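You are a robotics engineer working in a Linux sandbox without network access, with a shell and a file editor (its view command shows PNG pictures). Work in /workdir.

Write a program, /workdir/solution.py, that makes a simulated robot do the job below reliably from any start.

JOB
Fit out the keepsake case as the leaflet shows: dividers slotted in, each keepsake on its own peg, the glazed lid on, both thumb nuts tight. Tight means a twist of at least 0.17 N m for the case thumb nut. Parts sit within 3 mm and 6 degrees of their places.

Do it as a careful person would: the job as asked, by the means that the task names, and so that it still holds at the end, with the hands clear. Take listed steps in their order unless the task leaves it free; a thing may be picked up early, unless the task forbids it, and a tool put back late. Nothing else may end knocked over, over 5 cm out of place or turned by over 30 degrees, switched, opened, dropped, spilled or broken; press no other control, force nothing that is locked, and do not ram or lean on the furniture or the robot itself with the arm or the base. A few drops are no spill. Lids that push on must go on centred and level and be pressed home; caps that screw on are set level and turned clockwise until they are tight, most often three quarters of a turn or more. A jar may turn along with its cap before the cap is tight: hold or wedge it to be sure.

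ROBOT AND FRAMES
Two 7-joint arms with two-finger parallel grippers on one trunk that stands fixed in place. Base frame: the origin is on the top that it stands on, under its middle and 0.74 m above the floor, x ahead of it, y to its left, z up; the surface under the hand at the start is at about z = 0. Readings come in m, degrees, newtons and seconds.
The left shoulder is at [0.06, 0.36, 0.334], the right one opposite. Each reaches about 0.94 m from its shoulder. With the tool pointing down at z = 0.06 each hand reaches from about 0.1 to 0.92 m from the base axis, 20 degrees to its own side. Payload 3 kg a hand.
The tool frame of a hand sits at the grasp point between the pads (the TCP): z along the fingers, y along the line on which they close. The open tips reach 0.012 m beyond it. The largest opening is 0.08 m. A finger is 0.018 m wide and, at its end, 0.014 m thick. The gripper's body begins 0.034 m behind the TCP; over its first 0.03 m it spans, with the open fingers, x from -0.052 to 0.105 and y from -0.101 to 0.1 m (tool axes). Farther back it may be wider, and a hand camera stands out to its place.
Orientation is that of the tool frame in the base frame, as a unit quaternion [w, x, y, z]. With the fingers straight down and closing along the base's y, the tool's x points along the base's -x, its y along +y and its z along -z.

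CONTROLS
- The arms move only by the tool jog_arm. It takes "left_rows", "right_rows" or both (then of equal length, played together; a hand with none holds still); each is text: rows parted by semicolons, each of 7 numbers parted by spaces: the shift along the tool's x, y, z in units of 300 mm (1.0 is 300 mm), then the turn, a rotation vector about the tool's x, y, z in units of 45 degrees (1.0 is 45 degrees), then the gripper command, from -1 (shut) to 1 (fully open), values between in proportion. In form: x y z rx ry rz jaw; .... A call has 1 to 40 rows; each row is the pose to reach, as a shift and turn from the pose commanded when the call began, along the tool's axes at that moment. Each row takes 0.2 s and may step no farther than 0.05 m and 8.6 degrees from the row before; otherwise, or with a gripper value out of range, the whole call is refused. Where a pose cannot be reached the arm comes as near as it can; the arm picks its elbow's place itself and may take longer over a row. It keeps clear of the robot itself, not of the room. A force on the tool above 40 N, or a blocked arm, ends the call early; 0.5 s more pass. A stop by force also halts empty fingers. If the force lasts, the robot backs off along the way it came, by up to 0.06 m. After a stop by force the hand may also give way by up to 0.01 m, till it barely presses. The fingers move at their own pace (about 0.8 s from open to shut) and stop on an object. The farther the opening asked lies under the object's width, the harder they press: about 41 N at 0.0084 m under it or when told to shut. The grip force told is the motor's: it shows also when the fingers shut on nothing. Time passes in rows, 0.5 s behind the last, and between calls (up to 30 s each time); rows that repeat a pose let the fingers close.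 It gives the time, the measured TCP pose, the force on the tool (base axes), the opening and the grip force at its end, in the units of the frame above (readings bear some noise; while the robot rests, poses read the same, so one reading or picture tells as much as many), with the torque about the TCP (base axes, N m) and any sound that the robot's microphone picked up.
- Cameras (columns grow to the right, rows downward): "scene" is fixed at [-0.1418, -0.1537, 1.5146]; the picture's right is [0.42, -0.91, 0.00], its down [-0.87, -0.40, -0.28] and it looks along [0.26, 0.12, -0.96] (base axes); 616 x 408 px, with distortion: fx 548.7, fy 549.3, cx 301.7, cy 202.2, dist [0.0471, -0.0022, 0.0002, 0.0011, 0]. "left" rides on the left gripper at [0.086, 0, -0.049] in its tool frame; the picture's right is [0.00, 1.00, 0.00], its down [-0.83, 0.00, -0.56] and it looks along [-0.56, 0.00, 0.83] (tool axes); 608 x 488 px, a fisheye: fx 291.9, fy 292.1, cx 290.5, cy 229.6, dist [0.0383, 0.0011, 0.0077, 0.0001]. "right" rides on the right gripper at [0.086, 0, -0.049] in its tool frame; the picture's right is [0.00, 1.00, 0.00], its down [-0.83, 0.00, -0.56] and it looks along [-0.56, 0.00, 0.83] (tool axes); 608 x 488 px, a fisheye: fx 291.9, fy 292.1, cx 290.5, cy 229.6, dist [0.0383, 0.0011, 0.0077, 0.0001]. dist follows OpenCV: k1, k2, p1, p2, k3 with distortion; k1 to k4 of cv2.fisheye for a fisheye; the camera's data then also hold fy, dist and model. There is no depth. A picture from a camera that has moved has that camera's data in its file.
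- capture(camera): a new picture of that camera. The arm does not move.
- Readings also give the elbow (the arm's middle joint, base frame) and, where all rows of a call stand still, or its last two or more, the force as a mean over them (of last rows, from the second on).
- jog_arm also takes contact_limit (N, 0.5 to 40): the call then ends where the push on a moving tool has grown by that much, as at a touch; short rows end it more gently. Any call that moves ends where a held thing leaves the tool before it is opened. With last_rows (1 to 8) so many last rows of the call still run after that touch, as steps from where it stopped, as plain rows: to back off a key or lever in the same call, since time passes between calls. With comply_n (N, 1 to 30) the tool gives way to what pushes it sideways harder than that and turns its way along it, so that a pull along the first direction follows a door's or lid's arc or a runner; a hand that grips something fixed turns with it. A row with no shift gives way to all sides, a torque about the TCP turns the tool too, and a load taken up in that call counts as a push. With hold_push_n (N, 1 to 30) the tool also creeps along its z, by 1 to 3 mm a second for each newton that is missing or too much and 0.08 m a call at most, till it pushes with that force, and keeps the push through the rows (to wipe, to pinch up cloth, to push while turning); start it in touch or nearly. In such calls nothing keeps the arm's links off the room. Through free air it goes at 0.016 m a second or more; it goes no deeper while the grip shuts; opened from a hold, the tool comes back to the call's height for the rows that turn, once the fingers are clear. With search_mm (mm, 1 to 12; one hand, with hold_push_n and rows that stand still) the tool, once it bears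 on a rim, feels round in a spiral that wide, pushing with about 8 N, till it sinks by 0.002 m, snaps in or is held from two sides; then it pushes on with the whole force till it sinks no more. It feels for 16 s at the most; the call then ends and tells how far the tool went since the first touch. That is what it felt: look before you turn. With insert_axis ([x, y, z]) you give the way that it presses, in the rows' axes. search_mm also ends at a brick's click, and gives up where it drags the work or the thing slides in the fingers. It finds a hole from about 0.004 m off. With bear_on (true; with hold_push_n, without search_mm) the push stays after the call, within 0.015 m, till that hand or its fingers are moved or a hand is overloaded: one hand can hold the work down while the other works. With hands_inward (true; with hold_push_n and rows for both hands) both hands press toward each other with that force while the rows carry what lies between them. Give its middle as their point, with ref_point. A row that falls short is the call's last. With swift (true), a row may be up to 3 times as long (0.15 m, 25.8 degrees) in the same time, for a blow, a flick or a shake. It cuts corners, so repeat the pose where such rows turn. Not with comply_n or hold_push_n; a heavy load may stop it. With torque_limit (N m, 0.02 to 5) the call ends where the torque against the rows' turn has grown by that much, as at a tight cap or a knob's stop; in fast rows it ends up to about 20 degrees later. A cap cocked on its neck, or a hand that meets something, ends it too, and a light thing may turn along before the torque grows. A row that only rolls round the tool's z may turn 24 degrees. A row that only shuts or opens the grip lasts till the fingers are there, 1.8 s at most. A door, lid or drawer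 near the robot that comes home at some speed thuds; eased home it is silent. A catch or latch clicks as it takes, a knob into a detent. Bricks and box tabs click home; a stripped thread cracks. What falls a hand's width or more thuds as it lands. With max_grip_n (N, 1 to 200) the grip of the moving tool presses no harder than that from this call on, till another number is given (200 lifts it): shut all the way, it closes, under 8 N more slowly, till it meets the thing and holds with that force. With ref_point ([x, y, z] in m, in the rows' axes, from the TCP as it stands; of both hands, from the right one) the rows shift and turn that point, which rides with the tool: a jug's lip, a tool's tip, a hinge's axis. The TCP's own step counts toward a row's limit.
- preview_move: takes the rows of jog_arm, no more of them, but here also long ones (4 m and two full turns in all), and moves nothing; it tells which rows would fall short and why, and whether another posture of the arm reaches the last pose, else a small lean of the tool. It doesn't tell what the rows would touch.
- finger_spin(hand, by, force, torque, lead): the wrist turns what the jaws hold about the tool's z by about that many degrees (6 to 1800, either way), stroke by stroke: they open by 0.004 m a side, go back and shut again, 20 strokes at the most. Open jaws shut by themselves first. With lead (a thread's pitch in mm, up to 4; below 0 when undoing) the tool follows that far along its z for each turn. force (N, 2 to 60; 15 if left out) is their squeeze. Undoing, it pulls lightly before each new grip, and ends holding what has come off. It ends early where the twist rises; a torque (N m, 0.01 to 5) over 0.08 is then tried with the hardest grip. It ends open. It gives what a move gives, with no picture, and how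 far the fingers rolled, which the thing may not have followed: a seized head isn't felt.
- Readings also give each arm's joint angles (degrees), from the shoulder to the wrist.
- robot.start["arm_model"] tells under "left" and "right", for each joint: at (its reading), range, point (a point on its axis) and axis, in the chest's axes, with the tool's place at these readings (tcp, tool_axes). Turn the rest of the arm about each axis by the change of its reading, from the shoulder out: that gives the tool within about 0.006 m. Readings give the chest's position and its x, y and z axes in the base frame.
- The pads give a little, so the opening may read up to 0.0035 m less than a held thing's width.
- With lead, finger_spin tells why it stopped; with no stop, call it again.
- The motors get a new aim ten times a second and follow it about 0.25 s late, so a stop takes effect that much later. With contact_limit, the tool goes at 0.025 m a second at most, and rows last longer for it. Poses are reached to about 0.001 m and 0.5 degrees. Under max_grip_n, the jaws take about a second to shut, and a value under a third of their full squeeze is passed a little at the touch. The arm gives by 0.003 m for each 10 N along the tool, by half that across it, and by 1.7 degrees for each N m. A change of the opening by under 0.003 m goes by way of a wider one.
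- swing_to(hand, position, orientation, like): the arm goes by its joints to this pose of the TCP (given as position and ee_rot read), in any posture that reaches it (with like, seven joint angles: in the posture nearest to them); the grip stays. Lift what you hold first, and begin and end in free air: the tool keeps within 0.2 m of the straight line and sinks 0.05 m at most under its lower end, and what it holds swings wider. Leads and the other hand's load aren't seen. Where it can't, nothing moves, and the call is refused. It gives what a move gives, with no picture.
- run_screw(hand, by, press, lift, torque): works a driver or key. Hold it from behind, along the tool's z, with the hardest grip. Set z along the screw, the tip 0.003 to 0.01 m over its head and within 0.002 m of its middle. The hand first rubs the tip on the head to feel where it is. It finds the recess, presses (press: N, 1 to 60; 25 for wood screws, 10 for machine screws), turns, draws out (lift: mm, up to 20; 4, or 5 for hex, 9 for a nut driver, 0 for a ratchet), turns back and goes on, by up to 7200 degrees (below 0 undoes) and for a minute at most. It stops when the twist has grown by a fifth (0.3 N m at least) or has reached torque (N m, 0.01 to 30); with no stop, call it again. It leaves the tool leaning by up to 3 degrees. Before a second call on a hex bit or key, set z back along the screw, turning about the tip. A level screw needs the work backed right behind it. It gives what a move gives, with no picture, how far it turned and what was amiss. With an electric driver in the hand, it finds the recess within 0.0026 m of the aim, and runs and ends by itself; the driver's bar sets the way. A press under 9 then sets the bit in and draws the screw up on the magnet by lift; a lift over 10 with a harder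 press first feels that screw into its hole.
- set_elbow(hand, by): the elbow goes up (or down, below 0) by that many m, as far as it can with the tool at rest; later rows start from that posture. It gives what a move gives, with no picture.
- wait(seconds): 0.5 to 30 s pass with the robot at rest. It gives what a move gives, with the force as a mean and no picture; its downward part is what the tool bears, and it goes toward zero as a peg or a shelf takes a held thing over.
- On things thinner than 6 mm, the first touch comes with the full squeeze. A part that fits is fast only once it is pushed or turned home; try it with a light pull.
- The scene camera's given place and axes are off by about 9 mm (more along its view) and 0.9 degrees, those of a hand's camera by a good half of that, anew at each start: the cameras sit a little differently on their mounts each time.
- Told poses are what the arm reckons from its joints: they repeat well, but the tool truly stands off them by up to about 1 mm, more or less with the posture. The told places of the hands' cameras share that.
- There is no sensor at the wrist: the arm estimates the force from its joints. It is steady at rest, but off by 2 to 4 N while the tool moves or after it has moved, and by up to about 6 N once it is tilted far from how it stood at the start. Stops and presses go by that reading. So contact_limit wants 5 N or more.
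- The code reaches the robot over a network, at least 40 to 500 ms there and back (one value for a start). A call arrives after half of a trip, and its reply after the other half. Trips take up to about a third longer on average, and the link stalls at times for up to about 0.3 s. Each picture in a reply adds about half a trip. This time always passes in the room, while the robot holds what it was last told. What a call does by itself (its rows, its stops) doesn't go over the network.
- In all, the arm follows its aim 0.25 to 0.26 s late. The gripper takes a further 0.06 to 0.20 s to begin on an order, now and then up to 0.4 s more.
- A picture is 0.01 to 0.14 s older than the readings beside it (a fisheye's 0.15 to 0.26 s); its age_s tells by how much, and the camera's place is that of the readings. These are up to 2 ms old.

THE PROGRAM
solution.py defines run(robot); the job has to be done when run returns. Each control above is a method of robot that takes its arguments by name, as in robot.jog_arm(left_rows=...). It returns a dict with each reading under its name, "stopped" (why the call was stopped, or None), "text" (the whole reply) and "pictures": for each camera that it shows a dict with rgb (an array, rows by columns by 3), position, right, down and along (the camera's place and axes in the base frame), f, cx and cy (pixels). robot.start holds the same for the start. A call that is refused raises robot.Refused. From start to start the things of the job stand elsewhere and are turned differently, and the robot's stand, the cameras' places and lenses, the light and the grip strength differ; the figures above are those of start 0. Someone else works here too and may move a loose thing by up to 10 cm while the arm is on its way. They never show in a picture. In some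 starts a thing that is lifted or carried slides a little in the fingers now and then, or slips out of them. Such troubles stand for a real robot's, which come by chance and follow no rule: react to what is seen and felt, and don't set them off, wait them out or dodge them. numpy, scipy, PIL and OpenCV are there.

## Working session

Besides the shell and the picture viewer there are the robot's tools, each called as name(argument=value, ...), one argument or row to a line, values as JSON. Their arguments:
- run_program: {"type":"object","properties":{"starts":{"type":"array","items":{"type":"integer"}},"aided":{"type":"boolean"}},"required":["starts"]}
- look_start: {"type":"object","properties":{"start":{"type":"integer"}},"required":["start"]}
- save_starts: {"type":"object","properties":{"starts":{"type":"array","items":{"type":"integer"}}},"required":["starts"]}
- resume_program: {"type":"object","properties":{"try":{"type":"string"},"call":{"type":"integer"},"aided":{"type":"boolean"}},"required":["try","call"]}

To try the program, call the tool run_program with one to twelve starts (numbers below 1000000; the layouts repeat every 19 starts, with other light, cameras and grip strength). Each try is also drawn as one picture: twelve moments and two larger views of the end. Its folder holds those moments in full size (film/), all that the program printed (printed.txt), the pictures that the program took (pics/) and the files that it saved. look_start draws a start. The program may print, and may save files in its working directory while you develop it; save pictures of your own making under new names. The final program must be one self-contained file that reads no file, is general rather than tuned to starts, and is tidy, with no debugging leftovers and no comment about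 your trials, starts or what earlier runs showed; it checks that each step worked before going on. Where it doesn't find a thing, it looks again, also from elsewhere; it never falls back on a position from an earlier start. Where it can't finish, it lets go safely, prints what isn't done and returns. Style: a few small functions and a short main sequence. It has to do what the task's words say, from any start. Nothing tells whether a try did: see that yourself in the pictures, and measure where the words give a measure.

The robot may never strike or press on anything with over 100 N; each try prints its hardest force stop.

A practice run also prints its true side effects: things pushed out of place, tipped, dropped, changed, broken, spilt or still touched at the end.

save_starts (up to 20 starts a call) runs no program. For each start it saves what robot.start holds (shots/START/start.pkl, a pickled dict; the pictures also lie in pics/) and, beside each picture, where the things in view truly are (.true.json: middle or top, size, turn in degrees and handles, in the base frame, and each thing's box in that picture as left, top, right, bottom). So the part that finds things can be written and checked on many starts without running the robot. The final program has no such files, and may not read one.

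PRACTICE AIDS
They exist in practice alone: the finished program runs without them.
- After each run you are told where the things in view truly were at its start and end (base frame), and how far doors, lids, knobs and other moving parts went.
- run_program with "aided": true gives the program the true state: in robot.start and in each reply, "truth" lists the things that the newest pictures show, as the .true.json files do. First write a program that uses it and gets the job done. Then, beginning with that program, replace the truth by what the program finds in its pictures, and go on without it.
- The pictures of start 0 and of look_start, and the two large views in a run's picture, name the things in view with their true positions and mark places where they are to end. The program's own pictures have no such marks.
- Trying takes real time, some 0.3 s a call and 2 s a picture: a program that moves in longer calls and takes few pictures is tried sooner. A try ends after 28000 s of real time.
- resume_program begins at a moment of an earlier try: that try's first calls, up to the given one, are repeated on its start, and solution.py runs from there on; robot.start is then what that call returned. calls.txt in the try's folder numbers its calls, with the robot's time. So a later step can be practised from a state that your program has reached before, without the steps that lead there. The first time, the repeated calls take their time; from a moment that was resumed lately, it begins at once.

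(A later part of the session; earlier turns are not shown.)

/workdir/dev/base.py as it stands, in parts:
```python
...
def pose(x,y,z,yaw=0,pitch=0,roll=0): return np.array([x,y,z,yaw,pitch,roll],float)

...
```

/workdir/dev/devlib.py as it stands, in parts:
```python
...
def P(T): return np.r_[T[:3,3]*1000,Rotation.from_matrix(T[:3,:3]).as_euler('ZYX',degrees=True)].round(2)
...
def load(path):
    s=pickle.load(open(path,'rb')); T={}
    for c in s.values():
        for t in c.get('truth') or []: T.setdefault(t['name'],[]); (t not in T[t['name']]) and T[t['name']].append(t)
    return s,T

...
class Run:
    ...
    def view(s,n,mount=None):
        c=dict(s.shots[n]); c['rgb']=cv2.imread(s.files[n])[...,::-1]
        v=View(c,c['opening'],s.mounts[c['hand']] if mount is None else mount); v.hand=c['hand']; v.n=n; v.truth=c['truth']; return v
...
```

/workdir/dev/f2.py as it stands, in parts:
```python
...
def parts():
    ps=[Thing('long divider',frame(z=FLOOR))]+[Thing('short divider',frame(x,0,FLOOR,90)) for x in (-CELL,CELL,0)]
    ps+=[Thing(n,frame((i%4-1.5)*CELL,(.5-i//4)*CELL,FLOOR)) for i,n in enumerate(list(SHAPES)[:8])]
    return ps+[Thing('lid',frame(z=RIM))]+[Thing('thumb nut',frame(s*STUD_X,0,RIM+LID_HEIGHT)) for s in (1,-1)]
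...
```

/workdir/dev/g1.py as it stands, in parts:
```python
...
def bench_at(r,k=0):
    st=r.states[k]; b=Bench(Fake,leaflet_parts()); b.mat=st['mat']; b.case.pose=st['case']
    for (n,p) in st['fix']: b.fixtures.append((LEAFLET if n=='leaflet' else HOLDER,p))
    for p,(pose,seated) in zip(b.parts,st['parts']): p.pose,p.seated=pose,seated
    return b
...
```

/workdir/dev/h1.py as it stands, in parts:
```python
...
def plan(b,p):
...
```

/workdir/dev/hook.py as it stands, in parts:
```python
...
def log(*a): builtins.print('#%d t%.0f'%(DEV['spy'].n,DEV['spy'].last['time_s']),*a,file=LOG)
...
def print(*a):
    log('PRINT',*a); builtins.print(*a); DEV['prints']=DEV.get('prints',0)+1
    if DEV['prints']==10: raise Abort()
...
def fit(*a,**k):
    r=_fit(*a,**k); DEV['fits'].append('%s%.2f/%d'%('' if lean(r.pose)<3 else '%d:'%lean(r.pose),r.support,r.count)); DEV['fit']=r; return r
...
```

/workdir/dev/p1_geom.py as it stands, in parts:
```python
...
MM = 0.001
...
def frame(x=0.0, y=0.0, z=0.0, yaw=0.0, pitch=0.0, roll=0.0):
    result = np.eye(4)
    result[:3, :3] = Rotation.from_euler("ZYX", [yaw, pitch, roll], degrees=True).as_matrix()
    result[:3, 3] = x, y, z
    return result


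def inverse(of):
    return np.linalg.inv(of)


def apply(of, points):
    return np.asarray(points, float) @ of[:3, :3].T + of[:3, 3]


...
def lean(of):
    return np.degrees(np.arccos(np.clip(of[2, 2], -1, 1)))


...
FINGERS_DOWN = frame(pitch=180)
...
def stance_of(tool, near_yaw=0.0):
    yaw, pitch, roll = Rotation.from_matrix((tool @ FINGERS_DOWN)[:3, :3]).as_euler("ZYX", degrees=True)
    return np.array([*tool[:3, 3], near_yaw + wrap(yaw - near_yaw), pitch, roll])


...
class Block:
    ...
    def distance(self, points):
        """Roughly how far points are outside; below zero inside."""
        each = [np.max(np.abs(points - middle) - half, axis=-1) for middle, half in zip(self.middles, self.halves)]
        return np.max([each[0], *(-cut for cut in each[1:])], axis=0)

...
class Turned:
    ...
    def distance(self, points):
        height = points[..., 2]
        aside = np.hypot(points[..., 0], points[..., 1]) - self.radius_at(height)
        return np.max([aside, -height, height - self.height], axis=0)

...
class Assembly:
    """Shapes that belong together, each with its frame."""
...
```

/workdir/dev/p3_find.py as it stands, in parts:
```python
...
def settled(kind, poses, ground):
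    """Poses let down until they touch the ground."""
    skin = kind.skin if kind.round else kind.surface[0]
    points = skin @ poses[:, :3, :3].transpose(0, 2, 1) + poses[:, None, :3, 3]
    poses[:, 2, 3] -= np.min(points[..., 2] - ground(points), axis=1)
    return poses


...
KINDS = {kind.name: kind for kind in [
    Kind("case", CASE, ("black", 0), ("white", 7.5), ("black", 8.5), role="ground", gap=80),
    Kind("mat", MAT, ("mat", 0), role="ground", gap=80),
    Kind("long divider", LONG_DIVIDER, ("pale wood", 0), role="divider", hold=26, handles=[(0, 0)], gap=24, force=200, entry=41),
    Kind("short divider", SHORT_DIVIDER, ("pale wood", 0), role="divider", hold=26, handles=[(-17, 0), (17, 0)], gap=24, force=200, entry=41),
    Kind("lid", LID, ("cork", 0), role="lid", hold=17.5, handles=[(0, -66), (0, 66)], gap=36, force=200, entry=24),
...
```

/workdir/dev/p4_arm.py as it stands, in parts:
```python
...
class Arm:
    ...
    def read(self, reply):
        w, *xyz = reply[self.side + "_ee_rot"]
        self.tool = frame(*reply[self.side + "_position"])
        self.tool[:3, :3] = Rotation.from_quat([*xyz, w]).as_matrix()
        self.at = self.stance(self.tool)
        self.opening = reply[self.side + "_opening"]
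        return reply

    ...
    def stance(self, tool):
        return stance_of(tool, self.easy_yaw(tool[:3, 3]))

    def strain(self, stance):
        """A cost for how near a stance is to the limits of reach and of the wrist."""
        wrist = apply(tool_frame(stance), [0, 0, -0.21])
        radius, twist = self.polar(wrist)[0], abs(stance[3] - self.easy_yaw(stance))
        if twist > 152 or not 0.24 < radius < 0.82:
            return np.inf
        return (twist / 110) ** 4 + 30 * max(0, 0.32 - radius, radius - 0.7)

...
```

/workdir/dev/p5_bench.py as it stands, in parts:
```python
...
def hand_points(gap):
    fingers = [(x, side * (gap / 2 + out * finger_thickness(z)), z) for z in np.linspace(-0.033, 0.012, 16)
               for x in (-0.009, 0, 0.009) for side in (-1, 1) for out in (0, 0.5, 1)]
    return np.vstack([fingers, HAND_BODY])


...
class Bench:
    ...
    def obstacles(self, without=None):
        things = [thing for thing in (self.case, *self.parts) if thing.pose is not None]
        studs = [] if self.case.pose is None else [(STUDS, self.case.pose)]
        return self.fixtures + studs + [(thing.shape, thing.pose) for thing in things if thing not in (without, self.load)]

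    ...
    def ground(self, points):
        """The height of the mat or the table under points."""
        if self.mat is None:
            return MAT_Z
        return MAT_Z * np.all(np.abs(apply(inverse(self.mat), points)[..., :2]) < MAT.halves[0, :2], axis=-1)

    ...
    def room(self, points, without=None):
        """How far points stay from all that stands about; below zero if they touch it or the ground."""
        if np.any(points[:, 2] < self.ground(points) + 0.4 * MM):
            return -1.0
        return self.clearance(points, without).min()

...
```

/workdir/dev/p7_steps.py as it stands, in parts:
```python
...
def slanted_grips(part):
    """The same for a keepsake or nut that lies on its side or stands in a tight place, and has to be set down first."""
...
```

```bash
cd /workdir/dev; cat > h2.py <<'E'
from devlib import *
import re
TN={'case':'keepsake case','lid':'glazed case lid','thumb nut':'case thumb nut'}
def loads(run):
    r=Run(run); m=pickle.load(open(r.dir+'/meta.pkl','rb'))
    takes=[int(x) for x in re.findall(r'#(\d+) t\d+ take width',open(r.dir+'/log.txt').read())]; base={}
    for n,name,ih in m['loads']:
        if n not in r.shots: continue
        k=max(t for t in takes if t<n); first=k not in base; base.setdefault(k,ih); v=r.view(n)
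        ts=[t for t in v.truth if t['name']==TN.get(name,name)]
        c=(v.tool@ih@KINDS[name].middle)[:3,3]
        t=min(ts,key=lambda t:np.linalg.norm(c-t['centre'])) if ts else None
        yield n,KINDS[name],v,base[k],first,t
def terr(kind,v,pose,t):
    if t is None: return ''
    e=v.tool[:3,:3].T@((pose@kind.middle)[:3,3]-t['centre'])*1e3
    return 'e%s t%d/%d'%(e.round(1).tolist(),round(lean(pose)),t['tilt'])
if __name__=='__main__':
  for st in (0,1,4,6):
    for n,kind,v,ih,first,t in loads(f'021_start{st}'):
        if kind.round: continue
        held=Assembly((kind.shape,ih)); pad=frame(z=.005)
        still=fit(held,v.tool,[v],(1,.5,.15),(.3,.1,.5),(8,3,1))
        piv=max((fit(held,v.tool@pad@frame(pitch=p)@inverse(pad),[v],(.7,.5,.2),(.3,2,.5),(10,4,1),about=.005) for p in range(-24,25,4)),key=lambda f:f.support)
        d=lambda f:str(P(inverse(pad)@inverse(v.tool)@f.pose@pad)[[0,1,2,4]].round(1).tolist())
        print(st,n,kind.name[:5],'*' if first else ' ','still %.2f'%still.support,d(still),terr(kind,v,still.pose@ih,t),'| pivot %.2f'%piv.support,d(piv),terr(kind,v,piv.pose@ih,t))
E
python h2.py | sed 's/, / /g'
```

```text
0 79 long  * still 0.83 [0.6 0.3 0.0 -0.0] e[0.5 -0.8 0.4] t0/0 | pivot 0.86 [0.1 0.3 0.1 -0.8] e[-0.2 -0.8 0.5] t1/0
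0 83 long    still 0.94 [0.6 0.2 0.1 0.0] e[1.0 -0.8 0.4] t0/0 | pivot 0.94 [0.2 0.2 0.0 -0.6] e[0.6 -0.9 0.4] t1/0
0 109 short * still 0.90 [-0.2 0.2 0.0 0.0] e[-0.0 -0.4 0.4] t0/0 | pivot 0.91 [-0.2 0.2 0.0 0.2] e[0.0 -0.4 0.4] t0/0
0 113 short   still 0.71 [-1.0 0.2 0.0 -0.0] e[-0.8 0.2 0.4] t0/0 | pivot 0.84 [-0.7 0.2 -0.0 -1.9] e[-0.8 0.2 1.0] t2/0
0 119 short   still 0.95 [-0.0 0.3 0.0 -0.0] e[0.0 0.4 0.9] t0/0 | pivot 0.96 [-0.1 0.3 -0.0 -0.2] e[-0.0 0.4 0.9] t0/0
0 123 short   still 0.72 [0.2 0.3 -0.0 0.0] e[0.1 0.1 1.9] t1/5 | pivot 0.86 [-0.3 0.4 0.1 8.3] e[0.5 0.3 -0.5] t8/5
0 129 short   still 0.56 [0.6 0.4 0.0 0.0] e[-0.8 0.9 8.1] t4/16 | pivot 0.77 [-1.1 0.3 0.3 20.6] e[-0.7 0.8 1.9] t16/16
0 173 short * still 0.94 [-0.4 0.3 0.0 -0.0] e[0.4 0.2 0.4] t0/0 | pivot 0.98 [-0.7 0.3 -0.1 -1.6] e[-0.2 0.2 -0.2] t1/0
0 177 short   still 0.75 [0.4 0.4 0.0 -0.0] e[0.6 0.5 0.5] t0/0 | pivot 0.75 [0.5 0.4 0.0 0.2] e[0.7 0.5 0.5] t0/0
0 202 short * still 0.85 [-0.2 0.3 -0.0 0.0] e[0.7 0.5 0.3] t1/0 | pivot 0.98 [-1.0 0.3 -0.2 -1.3] e[-0.3 0.5 -0.3] t1/0
0 206 short   still 0.68 [-0.2 0.3 0.0 0.0] e[-0.1 0.4 0.8] t0/0 | pivot 0.73 [0.4 0.3 0.0 0.8] e[0.6 0.4 1.0] t1/0
0 212 short   still 0.90 [-0.2 0.3 -0.0 0.0] e[0.4 -0.2 0.3] t0/0 | pivot 1.00 [-1.1 0.3 -0.2 -1.3] e[-0.7 -0.1 -0.3] t1/0
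0 216 short   still 0.77 [-0.2 0.3 -0.0 0.0] e[0.5 0.6 0.9] t0/1 | pivot 0.77 [-0.6 0.3 -0.1 -0.5] e[0.1 0.6 0.7] t0/1
0 241 short * still 0.79 [-0.6 0.3 0.0 0.0] e[0.4 0.9 1.1] t0/1 | pivot 0.84 [-0.5 0.3 -0.0 0.3] e[0.5 0.9 0.9] t0/1
0 245 short   still 0.70 [-0.7 0.2 0.0 0.0] e[0.1 0.8 1.1] t1/1 | pivot 0.85 [0.4 0.1 0.1 -9.2] e[-0.3 0.5 3.8] t9/1
1 81 long  * still 0.75 [1.0 -0.1 0.0 -0.0] e[0.8 0.1 0.1] t0/1 | pivot 0.80 [0.3 -0.1 -0.0 -1.4] e[-0.1 0.1 0.0] t1/1
1 85 long    still 0.71 [1.0 -0.2 0.0 -0.0] e[1.0 0.2 -0.2] t0/1 | pivot 0.78 [0.3 -0.2 0.0 -2.0] e[-0.0 0.2 -0.2] t2/1
1 111 short * still 0.78 [-0.2 0.0 0.0 -0.0] e[-0.2 -0.2 -0.0] t0/0 | pivot 0.90 [-0.6 0.0 -0.1 -0.9] e[-0.6 -0.2 -0.4] t1/0
1 118 short   still 0.84 [0.5 0.0 0.0 -0.0] e[0.6 0.1 0.9] t0/1 | pivot 0.98 [-0.6 0.0 -0.1 -1.9] e[-0.8 0.1 0.2] t2/1
1 122 short   still 0.72 [0.5 -0.1 0.0 -0.0] e[1.4 0.3 0.4] t2/1 | pivot 0.79 [-0.2 -0.0 -0.0 -1.1] e[0.5 0.4 0.0] t1/1
1 128 short   still 0.75 [0.6 0.0 0.0 -0.0] e[0.4 -0.3 0.2] t1/1 | pivot 0.92 [-0.6 0.0 -0.2 -2.1] e[-1.1 -0.3 -0.6] t1/1
1 132 short   still 0.66 [0.6 -0.1 0.0 -0.0] e[0.7 0.1 0.3] t1/1 | pivot 0.77 [-0.2 -0.0 -0.0 -1.1] e[-0.2 0.1 -0.0] t0/1
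1 137 short   still 0.86 [-0.4 0.2 -0.0 -0.0] e[-0.3 -0.0 0.4] t10/9 | pivot 0.98 [-0.4 0.2 0.0 -2.1] e[-0.6 0.0 -0.1] t8/9
1 144 short   still 0.88 [-0.4 0.2 -0.0 -0.0] e[0.1 0.2 0.8] t10/9 | pivot 0.98 [-0.5 0.2 -0.0 -2.2] e[-0.3 0.3 0.2] t8/9
1 453 short * still 0.82 [0.4 0.3 0.0 -0.0] e[0.8 0.2 -0.3] t0/0 | pivot 1.00 [-0.6 0.3 -0.0 -1.6] e[-0.4 0.1 -0.8] t2/0
4 126 long  * still 0.85 [0.2 -0.1 -0.0 -0.0] e[-1.9 -0.5 -0.4] t0/0 | pivot 0.90 [-0.4 -0.2 -0.5 21.9] e[0.3 -0.6 -1.4] t22/0
4 130 long    still 0.81 [-0.2 -0.3 -0.0 0.0] e[-1.7 -0.6 -0.3] t0/3 | pivot 0.91 [1.4 -0.2 0.1 2.2] e[0.1 -0.5 -0.1] t3/3
4 136 long    still 0.56 [-0.2 -0.4 -0.0 -0.0] e[-2.7 -0.5 0.6] t3/7 | pivot 0.86 [-0.0 -0.2 -0.0 9.7] e[-1.3 -0.3 0.5] t7/7
4 140 long    still 0.45 [-0.2 -0.3 -0.0 0.0] e[-2.3 -0.0 -0.3] t10/1 | pivot 0.79 [0.4 -0.3 -0.1 8.1] e[-0.6 -0.0 -0.4] t2/1
4 144 long    still 0.53 [-0.6 -0.3 -0.0 0.0] e[-3.0 -0.2 0.6] t10/4 | pivot 0.84 [-0.1 -0.2 -0.0 13.2] e[-0.8 -0.1 0.4] t3/4
4 150 long    still 0.58 [-1.5 -0.1 -0.0 0.0] e[-5.0 -0.7 0.6] t13/7 | pivot 0.90 [0.6 -0.1 -0.1 19.4] e[-0.5 -0.7 0.1] t7/7
4 154 long    still 0.58 [-1.5 -0.2 -0.1 0.0] e[-4.8 0.2 0.2] t18/2 | pivot 0.90 [-0.1 -0.1 -0.0 22.1] e[-0.6 0.3 -0.4] t4/2
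4 158 long    still 0.49 [0.0 -0.3 -0.0 0.0] e[-4.1 -0.6 1.2] t19/4 | pivot 0.61 [-0.1 -0.3 -0.0 14.6] e[-2.3 -0.6 0.9] t4/4
4 198 long  * still 0.81 [0.8 -0.2 0.0 -0.0] e[0.2 -0.0 0.2] t0/1 | pivot 0.89 [-0.1 -0.3 0.0 -1.5] e[-0.9 -0.1 0.2] t1/1
4 202 long    still 0.80 [0.8 -0.2 0.0 -0.0] e[0.1 -0.1 0.3] t0/1 | pivot 0.95 [0.0 -0.2 0.1 -1.4] e[-0.9 -0.1 0.4] t1/1
4 227 short * still 0.91 [0.5 -0.1 0.0 -0.0] e[-0.5 0.1 0.4] t0/0 | pivot 0.96 [0.6 -0.1 0.1 -0.3] e[-0.5 0.1 0.5] t1/0
4 231 short   still 0.89 [0.5 -0.0 0.0 -0.0] e[0.5 0.3 0.1] t1/0 | pivot 0.99 [0.6 0.0 0.0 -0.6] e[0.5 0.3 0.3] t1/0
4 256 short * still 0.88 [1.0 -0.1 0.0 -0.0] e[1.0 -0.2 -0.0] t0/0 | pivot 0.94 [-0.2 -0.1 -0.0 -1.4] e[-0.4 -0.3 -0.5] t1/0
4 260 short   still 0.75 [1.0 -0.1 0.0 0.0] e[1.0 0.0 0.1] t0/0 | pivot 0.88 [-0.0 0.0 -0.0 27.3] e[5.3 0.1 6.9] t27/0
4 285 short * still 0.92 [0.2 -0.1 -0.0 0.0] e[0.3 -0.0 0.1] t1/0 | pivot 0.96 [0.2 -0.1 0.0 -1.2] e[-0.0 0.0 0.5] t1/0
4 289 short   still 0.96 [0.2 -0.1 0.0 0.0] e[-0.0 -0.1 0.6] t0/0 | pivot 1.00 [0.2 -0.0 0.0 -1.3] e[-0.3 -0.1 1.0] t1/0
6 81 long  * still 0.68 [1.2 -0.3 -0.0 -0.0] e[0.4 -0.5 1.3] t0/0 | pivot 0.74 [-0.5 -0.2 -0.2 -2.3] e[-1.6 -0.4 1.1] t2/0
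6 85 long    still 0.55 [0.8 -0.4 0.1 -0.0] e[0.9 0.0 0.8] t0/3 | pivot 0.81 [-0.4 -0.2 -0.1 -5.3] e[-1.0 0.2 0.5] t6/3
6 91 long    still 0.41 [-0.6 -0.3 -0.0 -0.0] e[-0.3 -0.0 0.9] t4/5 | pivot 0.80 [0.6 -0.3 0.2 -15.4] e[-1.2 0.1 0.7] t11/5
6 95 long    still 0.33 [-0.3 -0.2 -0.0 -0.0] e[0.5 -0.0 0.7] t12/3 | pivot 0.78 [0.6 -0.3 0.2 -15.3] e[-0.7 -0.1 0.5] t3/3
6 99 long    still 0.37 [-0.3 -0.1 0.0 -0.0] e[0.5 0.1 0.6] t12/3 | pivot 0.87 [0.4 -0.3 0.1 -10.0] e[-0.2 -0.1 0.4] t2/3
6 125 short * still 0.81 [0.4 -0.2 -0.0 -0.0] e[0.5 0.2 0.5] t0/0 | pivot 0.86 [-0.4 -0.2 -0.1 -1.2] e[-0.4 0.2 0.0] t1/0
6 129 short   still 0.62 [0.2 -0.2 -0.0 -0.0] e[-0.2 0.4 -0.1] t2/2 | pivot 0.85 [-0.2 -0.2 -0.1 -30.4] e[-2.2 0.4 -9.9] t29/2
6 135 short   still 0.84 [-0.0 -0.2 0.0 -0.0] e[0.3 0.5 0.8] t2/2 | pivot 0.92 [-0.4 -0.2 0.1 -0.4] e[-0.1 0.5 0.7] t2/2
6 139 short   still 0.68 [-1.0 -0.3 -0.0 0.0] e[-1.3 -0.2 0.1] t2/2 | pivot 0.86 [0.1 -0.1 0.0 -30.2] e[-1.9 0.1 -9.5] t29/2
6 232 short * still 0.96 [-0.4 -0.2 -0.0 0.0] e[-1.0 -0.7 0.2] t0/0 | pivot 0.99 [-0.4 -0.2 -0.0 0.2] e[-0.9 -0.6 0.2] t0/0
6 236 short   still 0.80 [-0.4 -0.2 -0.0 0.0] e[-0.6 -0.1 0.3] t0/0 | pivot 0.85 [-1.0 -0.2 -0.1 -1.4] e[-1.4 -0.1 0.6] t2/0
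6 242 short   still 0.96 [-0.5 -0.2 -0.0 0.0] e[-1.6 -0.7 0.9] t1/0 | pivot 0.98 [-0.4 -0.2 -0.1 0.0] e[-1.6 -0.7 0.9] t1/0
6 246 short   still 0.80 [-0.4 -0.2 -0.0 0.0] e[-1.1 -0.4 0.9] t0/0 | pivot 0.80 [-0.5 -0.2 -0.0 -0.1] e[-1.1 -0.4 0.9] t0/0
6 252 short   still 0.96 [-0.4 -0.2 -0.0 -0.0] e[-1.4 -0.2 0.9] t1/1 | pivot 0.98 [-0.4 -0.2 -0.1 -0.2] e[-1.4 -0.2 0.9] t1/1
6 256 short   still 0.86 [-0.4 -0.2 -0.0 0.0] e[-0.8 -0.4 0.3] t0/1 | pivot 0.85 [-0.3 -0.2 -0.0 0.2] e[-0.6 -0.4 0.2] t1/1
6 262 short   still 1.00 [-0.4 -0.3 -0.0 0.0] e[-1.4 -0.2 1.2] t1/1 | pivot 1.00 [-0.4 -0.3 -0.0 0.2] e[-1.3 -0.2 1.1] t1/1
6 266 short   still 0.84 [-0.4 -0.2 -0.0 -0.0] e[-0.5 -0.3 0.1] t0/0 | pivot 0.81 [-0.5 -0.2 -0.0 -0.2] e[-0.6 -0.3 0.2] t1/0
6 272 short   still 0.99 [-0.5 -0.3 -0.0 0.0] e[-0.9 -0.7 0.5] t0/0 | pivot 0.98 [-0.4 -0.3 -0.1 0.1] e[-0.9 -0.7 0.5] t0/0
6 276 short   still 0.82 [-0.5 -0.2 -0.0 0.0] e[-0.7 0.1 0.9] t0/0 | pivot 0.81 [-0.3 -0.2 -0.0 0.4] e[-0.5 0.1 0.8] t1/0
6 377 short * still 0.95 [1.1 -0.3 0.0 -0.0] e[-0.7 -0.5 -1.3] t0/0 | pivot 0.95 [1.0 -0.3 0.1 -0.3] e[-0.8 -0.5 -1.1] t0/0
6 381 short   still 0.78 [1.1 -0.3 0.0 -0.0] e[-0.5 -0.4 -0.7] t0/0 | pivot 0.81 [0.4 -0.3 -0.0 -1.5] e[-1.4 -0.4 -0.2] t2/0
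6 408 short * still 0.84 [0.4 -0.1 -0.0 -0.0] e[-0.3 -0.4 1.4] t0/1 | pivot 0.89 [-0.4 -0.1 -0.0 -1.1] e[-1.2 -0.4 1.0] t1/1
6 412 short   still 0.68 [0.4 -0.1 -0.0 -0.0] e[-0.4 -0.9 0.9] t2/2 | pivot 0.68 [0.2 -0.1 -0.0 -0.3] e[-0.6 -0.9 0.8] t2/2
```

```bash
cd /workdir/dev; python - <<'E' 2>&1 | grep -v -i -e gimbal -e "stances = "
from h1 import *
from g1 import bench_at
r=Run('021_start4'); b=bench_at(r,9); p=b.parts[9]; print(p.name)
for hd in (90,-90,0,180):
  p.pose=frame(.261,-.163,.019,hd,99)@inverse(p.kind.middle); p.pose=settled(p.kind,p.pose[None],b.ground)[0]
  how,m=plan(b,p); print(hd,how,[(round(x.cost,1),x.arm.side,(x.stances[1]*[1e3,1e3,1e3,1,1,1]).round().tolist()) for x in m[:2]])
  if hd==90:
    k=0
    for cost,grip in sorted(slanted_grips(p),key=lambda e:e[0])[:120:6]:
        tool=p.pose@grip; pts=apply(tool,hand_points(p.kind.gap))
        each=[(round(float(1e3*shape.distance(apply(inverse(pose),pts)).min()),1),i) for i,(shape,pose) in enumerate(b.obstacles(p)+b.walls)]
        print('  %.1f'%cost,(stance_of(tool)*[1e3,1e3,1e3,1,1,1]).round(),'ground %.1f'%(1e3*(pts[:,2]-b.ground(pts)).min()),sorted(each)[:2],'strain',[round(float(a.strain(a.stance(tool))),1) for a in b.arms])
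# shell
b=bench_at(r,4); p=b.parts[4]; print(p.name)
for hold in (21,22,23):
 for roll in (0,2.5,5,7.5,10):
  row=[]
  for yaw in (-45,135):
    ih=inverse(frame(z=hold*MM)@FINGERS_DOWN); best=None
    for sg in (-1,1):
        seat=p.seat@frame(yaw=yaw+90)@frame(z=.006,roll=sg*roll)@frame(z=-.006); tool=b.case.pose@seat@inverse(ih)
        over=next(o for o in np.arange(0,15,.25) if b.room(apply(frame(z=o*MM)@tool,hand_points(.0285)))>0)
        best=over if best is None else min(best,over)
    row.append(best)
  print(hold,roll,row)
E
```

```text
chess pawn
90 slant [(np.float64(4.0), 'left', [261.0, -154.0, 25.0, -90.0, -30.0, 0.0]), (np.float64(4.1), 'left', [261.0, -154.0, 25.0, -90.0, -27.0, 0.0])]
  1.2 [ 261. -155.   21.  -90.  -39.    0.] ground -17.2 [(4.3, 9), (17.7, 13)] strain [0.0, inf]
  1.5 [ 261. -151.   21.  -90.  -36.    0.] ground -12.4 [(3.5, 9), (16.5, 13)] strain [0.0, inf]
  1.7 [ 261. -155.   21.  -84.  -35.  -12.] ground -13.7 [(7.0, 9), (21.6, 13)] strain [0.0, inf]
  1.9 [ 261. -160.   22.  -90.  -39.    0.] ground -16.4 [(5.3, 9), (22.7, 13)] strain [0.0, inf]
  2.0 [ 261. -151.   21.  -90.  -33.    0.] ground -7.0 [(8.7, 9), (20.8, 13)] strain [0.0, inf]
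  2.0 [ 262. -149.   24.  -84.  -38.  -13.] ground -16.5 [(1.1, 9), (13.1, 13)] strain [0.0, inf]
  2.1 [ 262. -149.   24.  -84.  -35.  -12.] ground -11.1 [(7.3, 9), (16.0, 13)] strain [0.0, inf]
  2.2 [ 261. -155.   21.  -85.  -32.  -12.] ground -8.4 [(11.6, 9), (24.7, 13)] strain [0.0, inf]
  2.3 [ 262. -153.   24.  -84.  -35.  -12.] ground -10.5 [(8.7, 9), (20.0, 13)] strain [0.0, inf]
  2.4 [ 261. -160.   22.  -84.  -35.  -12.] ground -12.9 [(11.9, 9), (25.9, 13)] strain [0.0, inf]
  2.5 [ 262. -158.   25.  -84.  -38.  -13.] ground -15.1 [(9.4, 9), (21.3, 13)] strain [0.0, inf]
  2.5 [ 261. -149.   24.  -90.  -33.    0.] ground -3.6 [(7.8, 9), (24.2, 13)] strain [0.0, inf]
  2.7 [ 261. -156.   21.  -90.  -30.    0.] ground -2.4 [(14.1, 9), (26.9, 13)] strain [0.0, inf]
  2.8 [ 261. -153.   25.  -90.  -33.    0.] ground -3.0 [(11.7, 9), (24.8, 13)] strain [0.0, inf]
  2.8 [ 262. -151.   26.  -84.  -38.  -13.] ground -14.4 [(3.2, 9), (15.8, 13)] strain [0.0, inf]
  2.9 [ 262. -154.   25.  -86.  -30.  -11.] ground -4.2 [(12.0, 9), (26.0, 13)] strain [0.0, inf]
  2.9 [ 261. -160.   22.  -90.  -33.    0.] ground -5.6 [(12.7, 9), (28.4, 13)] strain [0.0, inf]
  3.0 [ 261. -158.   25.  -90.  -36.    0.] ground -7.8 [(10.0, 9), (23.0, 13)] strain [0.0, inf]
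  3.0 [ 261. -147.   25.  -90.  -39.    0.] ground -13.1 [(-0.3, 9), (14.2, 13)] strain [0.0, inf]
  3.0 [ 261. -151.   20.   99.   47.   15.] ground -8.6 [(-0.3, 13), (27.5, 9)] strain [3.2, 0.0]
-90 slant [(np.float64(9.5), 'left', [261.0, -164.0, 23.0, -90.0, 3.0, -0.0]), (np.float64(9.5), 'left', [261.0, -164.0, 23.0, -90.0, 6.0, -0.0])]
0 slant [(np.float64(3.7), 'left', [270.0, -163.0, 25.0, -180.0, -30.0, 0.0]), (np.float64(4.1), 'left', [270.0, -163.0, 25.0, -180.0, -27.0, 0.0])]
180 slant [(np.float64(4.5), 'left', [251.0, -163.0, 25.0, 0.0, -36.0, -0.0]), (np.float64(4.8), 'left', [255.0, -163.0, 24.0, -180.0, 51.0, 0.0])]
urchin shell
21 0 [np.float64(5.25), np.float64(5.25)]
21 2.5 [np.float64(3.75), np.float64(3.75)]
21 5 [np.float64(0.0), np.float64(0.0)]
Traceback (most recent call last):
  File "<stdin>", line 22, in <module>
StopIteration
```

```bash
cd /workdir/runs; grep -e ' lower ' -e take_aim -e 'take width' 021_start0/log.txt | awk -F'|' '{print $1}' | sed -n '27,75p' | sed 's/case \[.*//; s/, / /g' | cut -c1-110
```

```text
#243 t368 lower left -2.0 lag [-0.2 -0.3 -2.0 -0.2] F [0.0 0.0 -0.1] 
#246 t375 lower left -0.6 lag [-0.3 0.2 -0.6 -0.2] F [-0.6 -1.7 5.1] 
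#267 t413 take width 28.3 in hand [0.5 -0.0 -21.1 90.0 0.1 0.1] 
#271 t421 take_aim goal [437.6 206.8 38.4 -44.9 0.2 4.4] 
#273 t426 lower left 5.1 lag [-0.9 0.0 5.1 -0.2] F [-1.2 -0.9 1.5] 
#278 t432 take_aim goal [437.7 206.8 38.2 -44.9 -0.0 4.5] 
#280 t437 lower left 5.9 lag [-0.6 -0.5 5.9 0.1] F [-2.8 -0.8 1.9] 
#289 t447 take_aim goal [437.3 206.9 37.9 -45.4 -4.3 4.8] 
#291 t452 lower left 8.8 lag [0.7 0.3 8.8 -0.0] F [-0.8 -1.5 -0.1] 
#296 t458 take_aim goal [436.2 207.6 38.6 -45.6 -6.9 5.3] 
#298 t462 lower left 9.2 lag [-0.3 -1.2 9.2 0.3] F [1.0 -1.9 1.2] 
#303 t468 take_aim goal [436.2 207.7 38.4 -45.6 -6.9 5.2] 
#305 t472 lower left 7.9 lag [0.0 -0.4 7.9 -0.2] F [-0.9 -1.4 0.4] 
#312 t490 lower left 3.8 lag [-0.1 0.3 3.8 0.1] F [1.3 -1.6 0.0] 
#345 t526 take width 28.4 in hand [-0.5 0.0 -22.4 149.9 -0.1 0.0] 
#349 t533 take_aim goal [436.2 206.5 38.3 -134.8 3.7 -1.5] 
#351 t537 lower left 10.6 lag [-0.2 -0.2 10.6 -0.2] F [-1.4 -0.5 0.0] 
#356 t542 take_aim goal [436.4 207.2 38.5 -134.7 1.6 -0.3] 
#358 t546 lower left 8.9 lag [0.1 -0.8 8.9 0.2] F [-0.9 -0.6 -0.1] 
#363 t553 take_aim goal [436.6 207.1 38.5 -134.7 1.7 -0.3] 
#365 t558 lower left 8.6 lag [-0.1 0.6 8.6 -0.1] F [-2.1 0.5 1.6] 
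#370 t564 take_aim goal [436.5 207.1 38.3 -134.7 1.6 -0.2] 
#372 t568 lower left 10.4 lag [-0.6 -0.1 10.4 -0.1] F [-1.1 -0.6 1.6] 
#377 t574 take_aim goal [436.6 207.1 38.3 -134.7 1.8 -0.2] 
#379 t578 lower left 9.1 lag [0.6 0.2 9.1 -0.1] F [-0.3 -1.7 -0.3] 
#386 t594 lower left 2.7 lag [0.9 -0.2 2.7 0.2] F [-0.1 -1.0 1.1] 
#415 t633 take width 28.4 in hand [-0.7 -0.0 -21.4 134.8 -0.1 0.1] 
#423 t644 take_aim goal [435.5 205.6 37.8 -134.5 11.4 -0.7] 
#425 t648 lower left 8.6 lag [0.2 0.3 8.6 -0.2] F [-0.3 -1.7 1.4] 
#430 t654 take_aim goal [435.3 205.8 37.7 -134.6 11.6 -0.8] 
#432 t658 lower left 8.9 lag [0.4 -0.2 8.9 0.0] F [-0.4 -1.0 0.4] 
#437 t664 take_aim goal [435.6 205.5 37.6 -134.6 11.6 -0.8] 
#443 t672 take_aim goal [435.4 205.8 37.9 -134.6 11.5 -0.9] 
#445 t676 lower left 8.5 lag [0.4 -0.1 8.5 -0.1] F [-1.2 -1.1 0.7] 
#450 t682 take_aim goal [435.5 206.0 37.7 -134.4 11.5 -0.8] 
#452 t687 lower left 8.6 lag [0.1 0.2 8.6 0.2] F [0.0 -0.4 -0.9] 
#459 t703 lower left 1.9 lag [-0.4 0.5 1.9 -0.0] F [-0.5 -0.6 0.9] 
#488 t742 take width 28.4 in hand [-0.9 -0.0 -22.2 135.1 -0.2 0.2] 
#492 t749 take_aim goal [435.8 206.1 38.2 -135.2 3.6 -1.0] 
#498 t758 take_aim goal [436.2 206.6 38.0 -135.2 1.1 -1.1] 
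#500 t762 lower left 9.9 lag [-0.2 0.0 9.9 -0.2] F [-1.3 -1.9 1.7] 
#505 t768 take_aim goal [436.2 206.7 38.1 -135.1 1.0 -1.0] 
#507 t772 lower left 8.3 lag [0.9 0.0 8.3 0.0] F [1.3 0.2 1.2] 
#512 t778 take_aim goal [436.3 206.7 38.6 -135.1 1.1 -1.3] 
#514 t782 lower left 9.5 lag [-0.9 -0.2 9.5 0.0] F [-1.3 -0.2 1.5] 
#519 t788 take_aim goal [436.1 206.8 38.2 -135.1 1.2 -1.3] 
#521 t793 lower left 9.5 lag [0.2 -0.1 9.5 -0.0] F [0.0 -1.6 2.1] 
#528 t810 lower left 2.5 lag [0.4 -0.1 2.5 0.2] F [-0.2 -0.4 0.7] 
#557 t849 take width 28.4 in hand [-0.3 -0.1 -22.0 134.9 0.0 0.4] 
```

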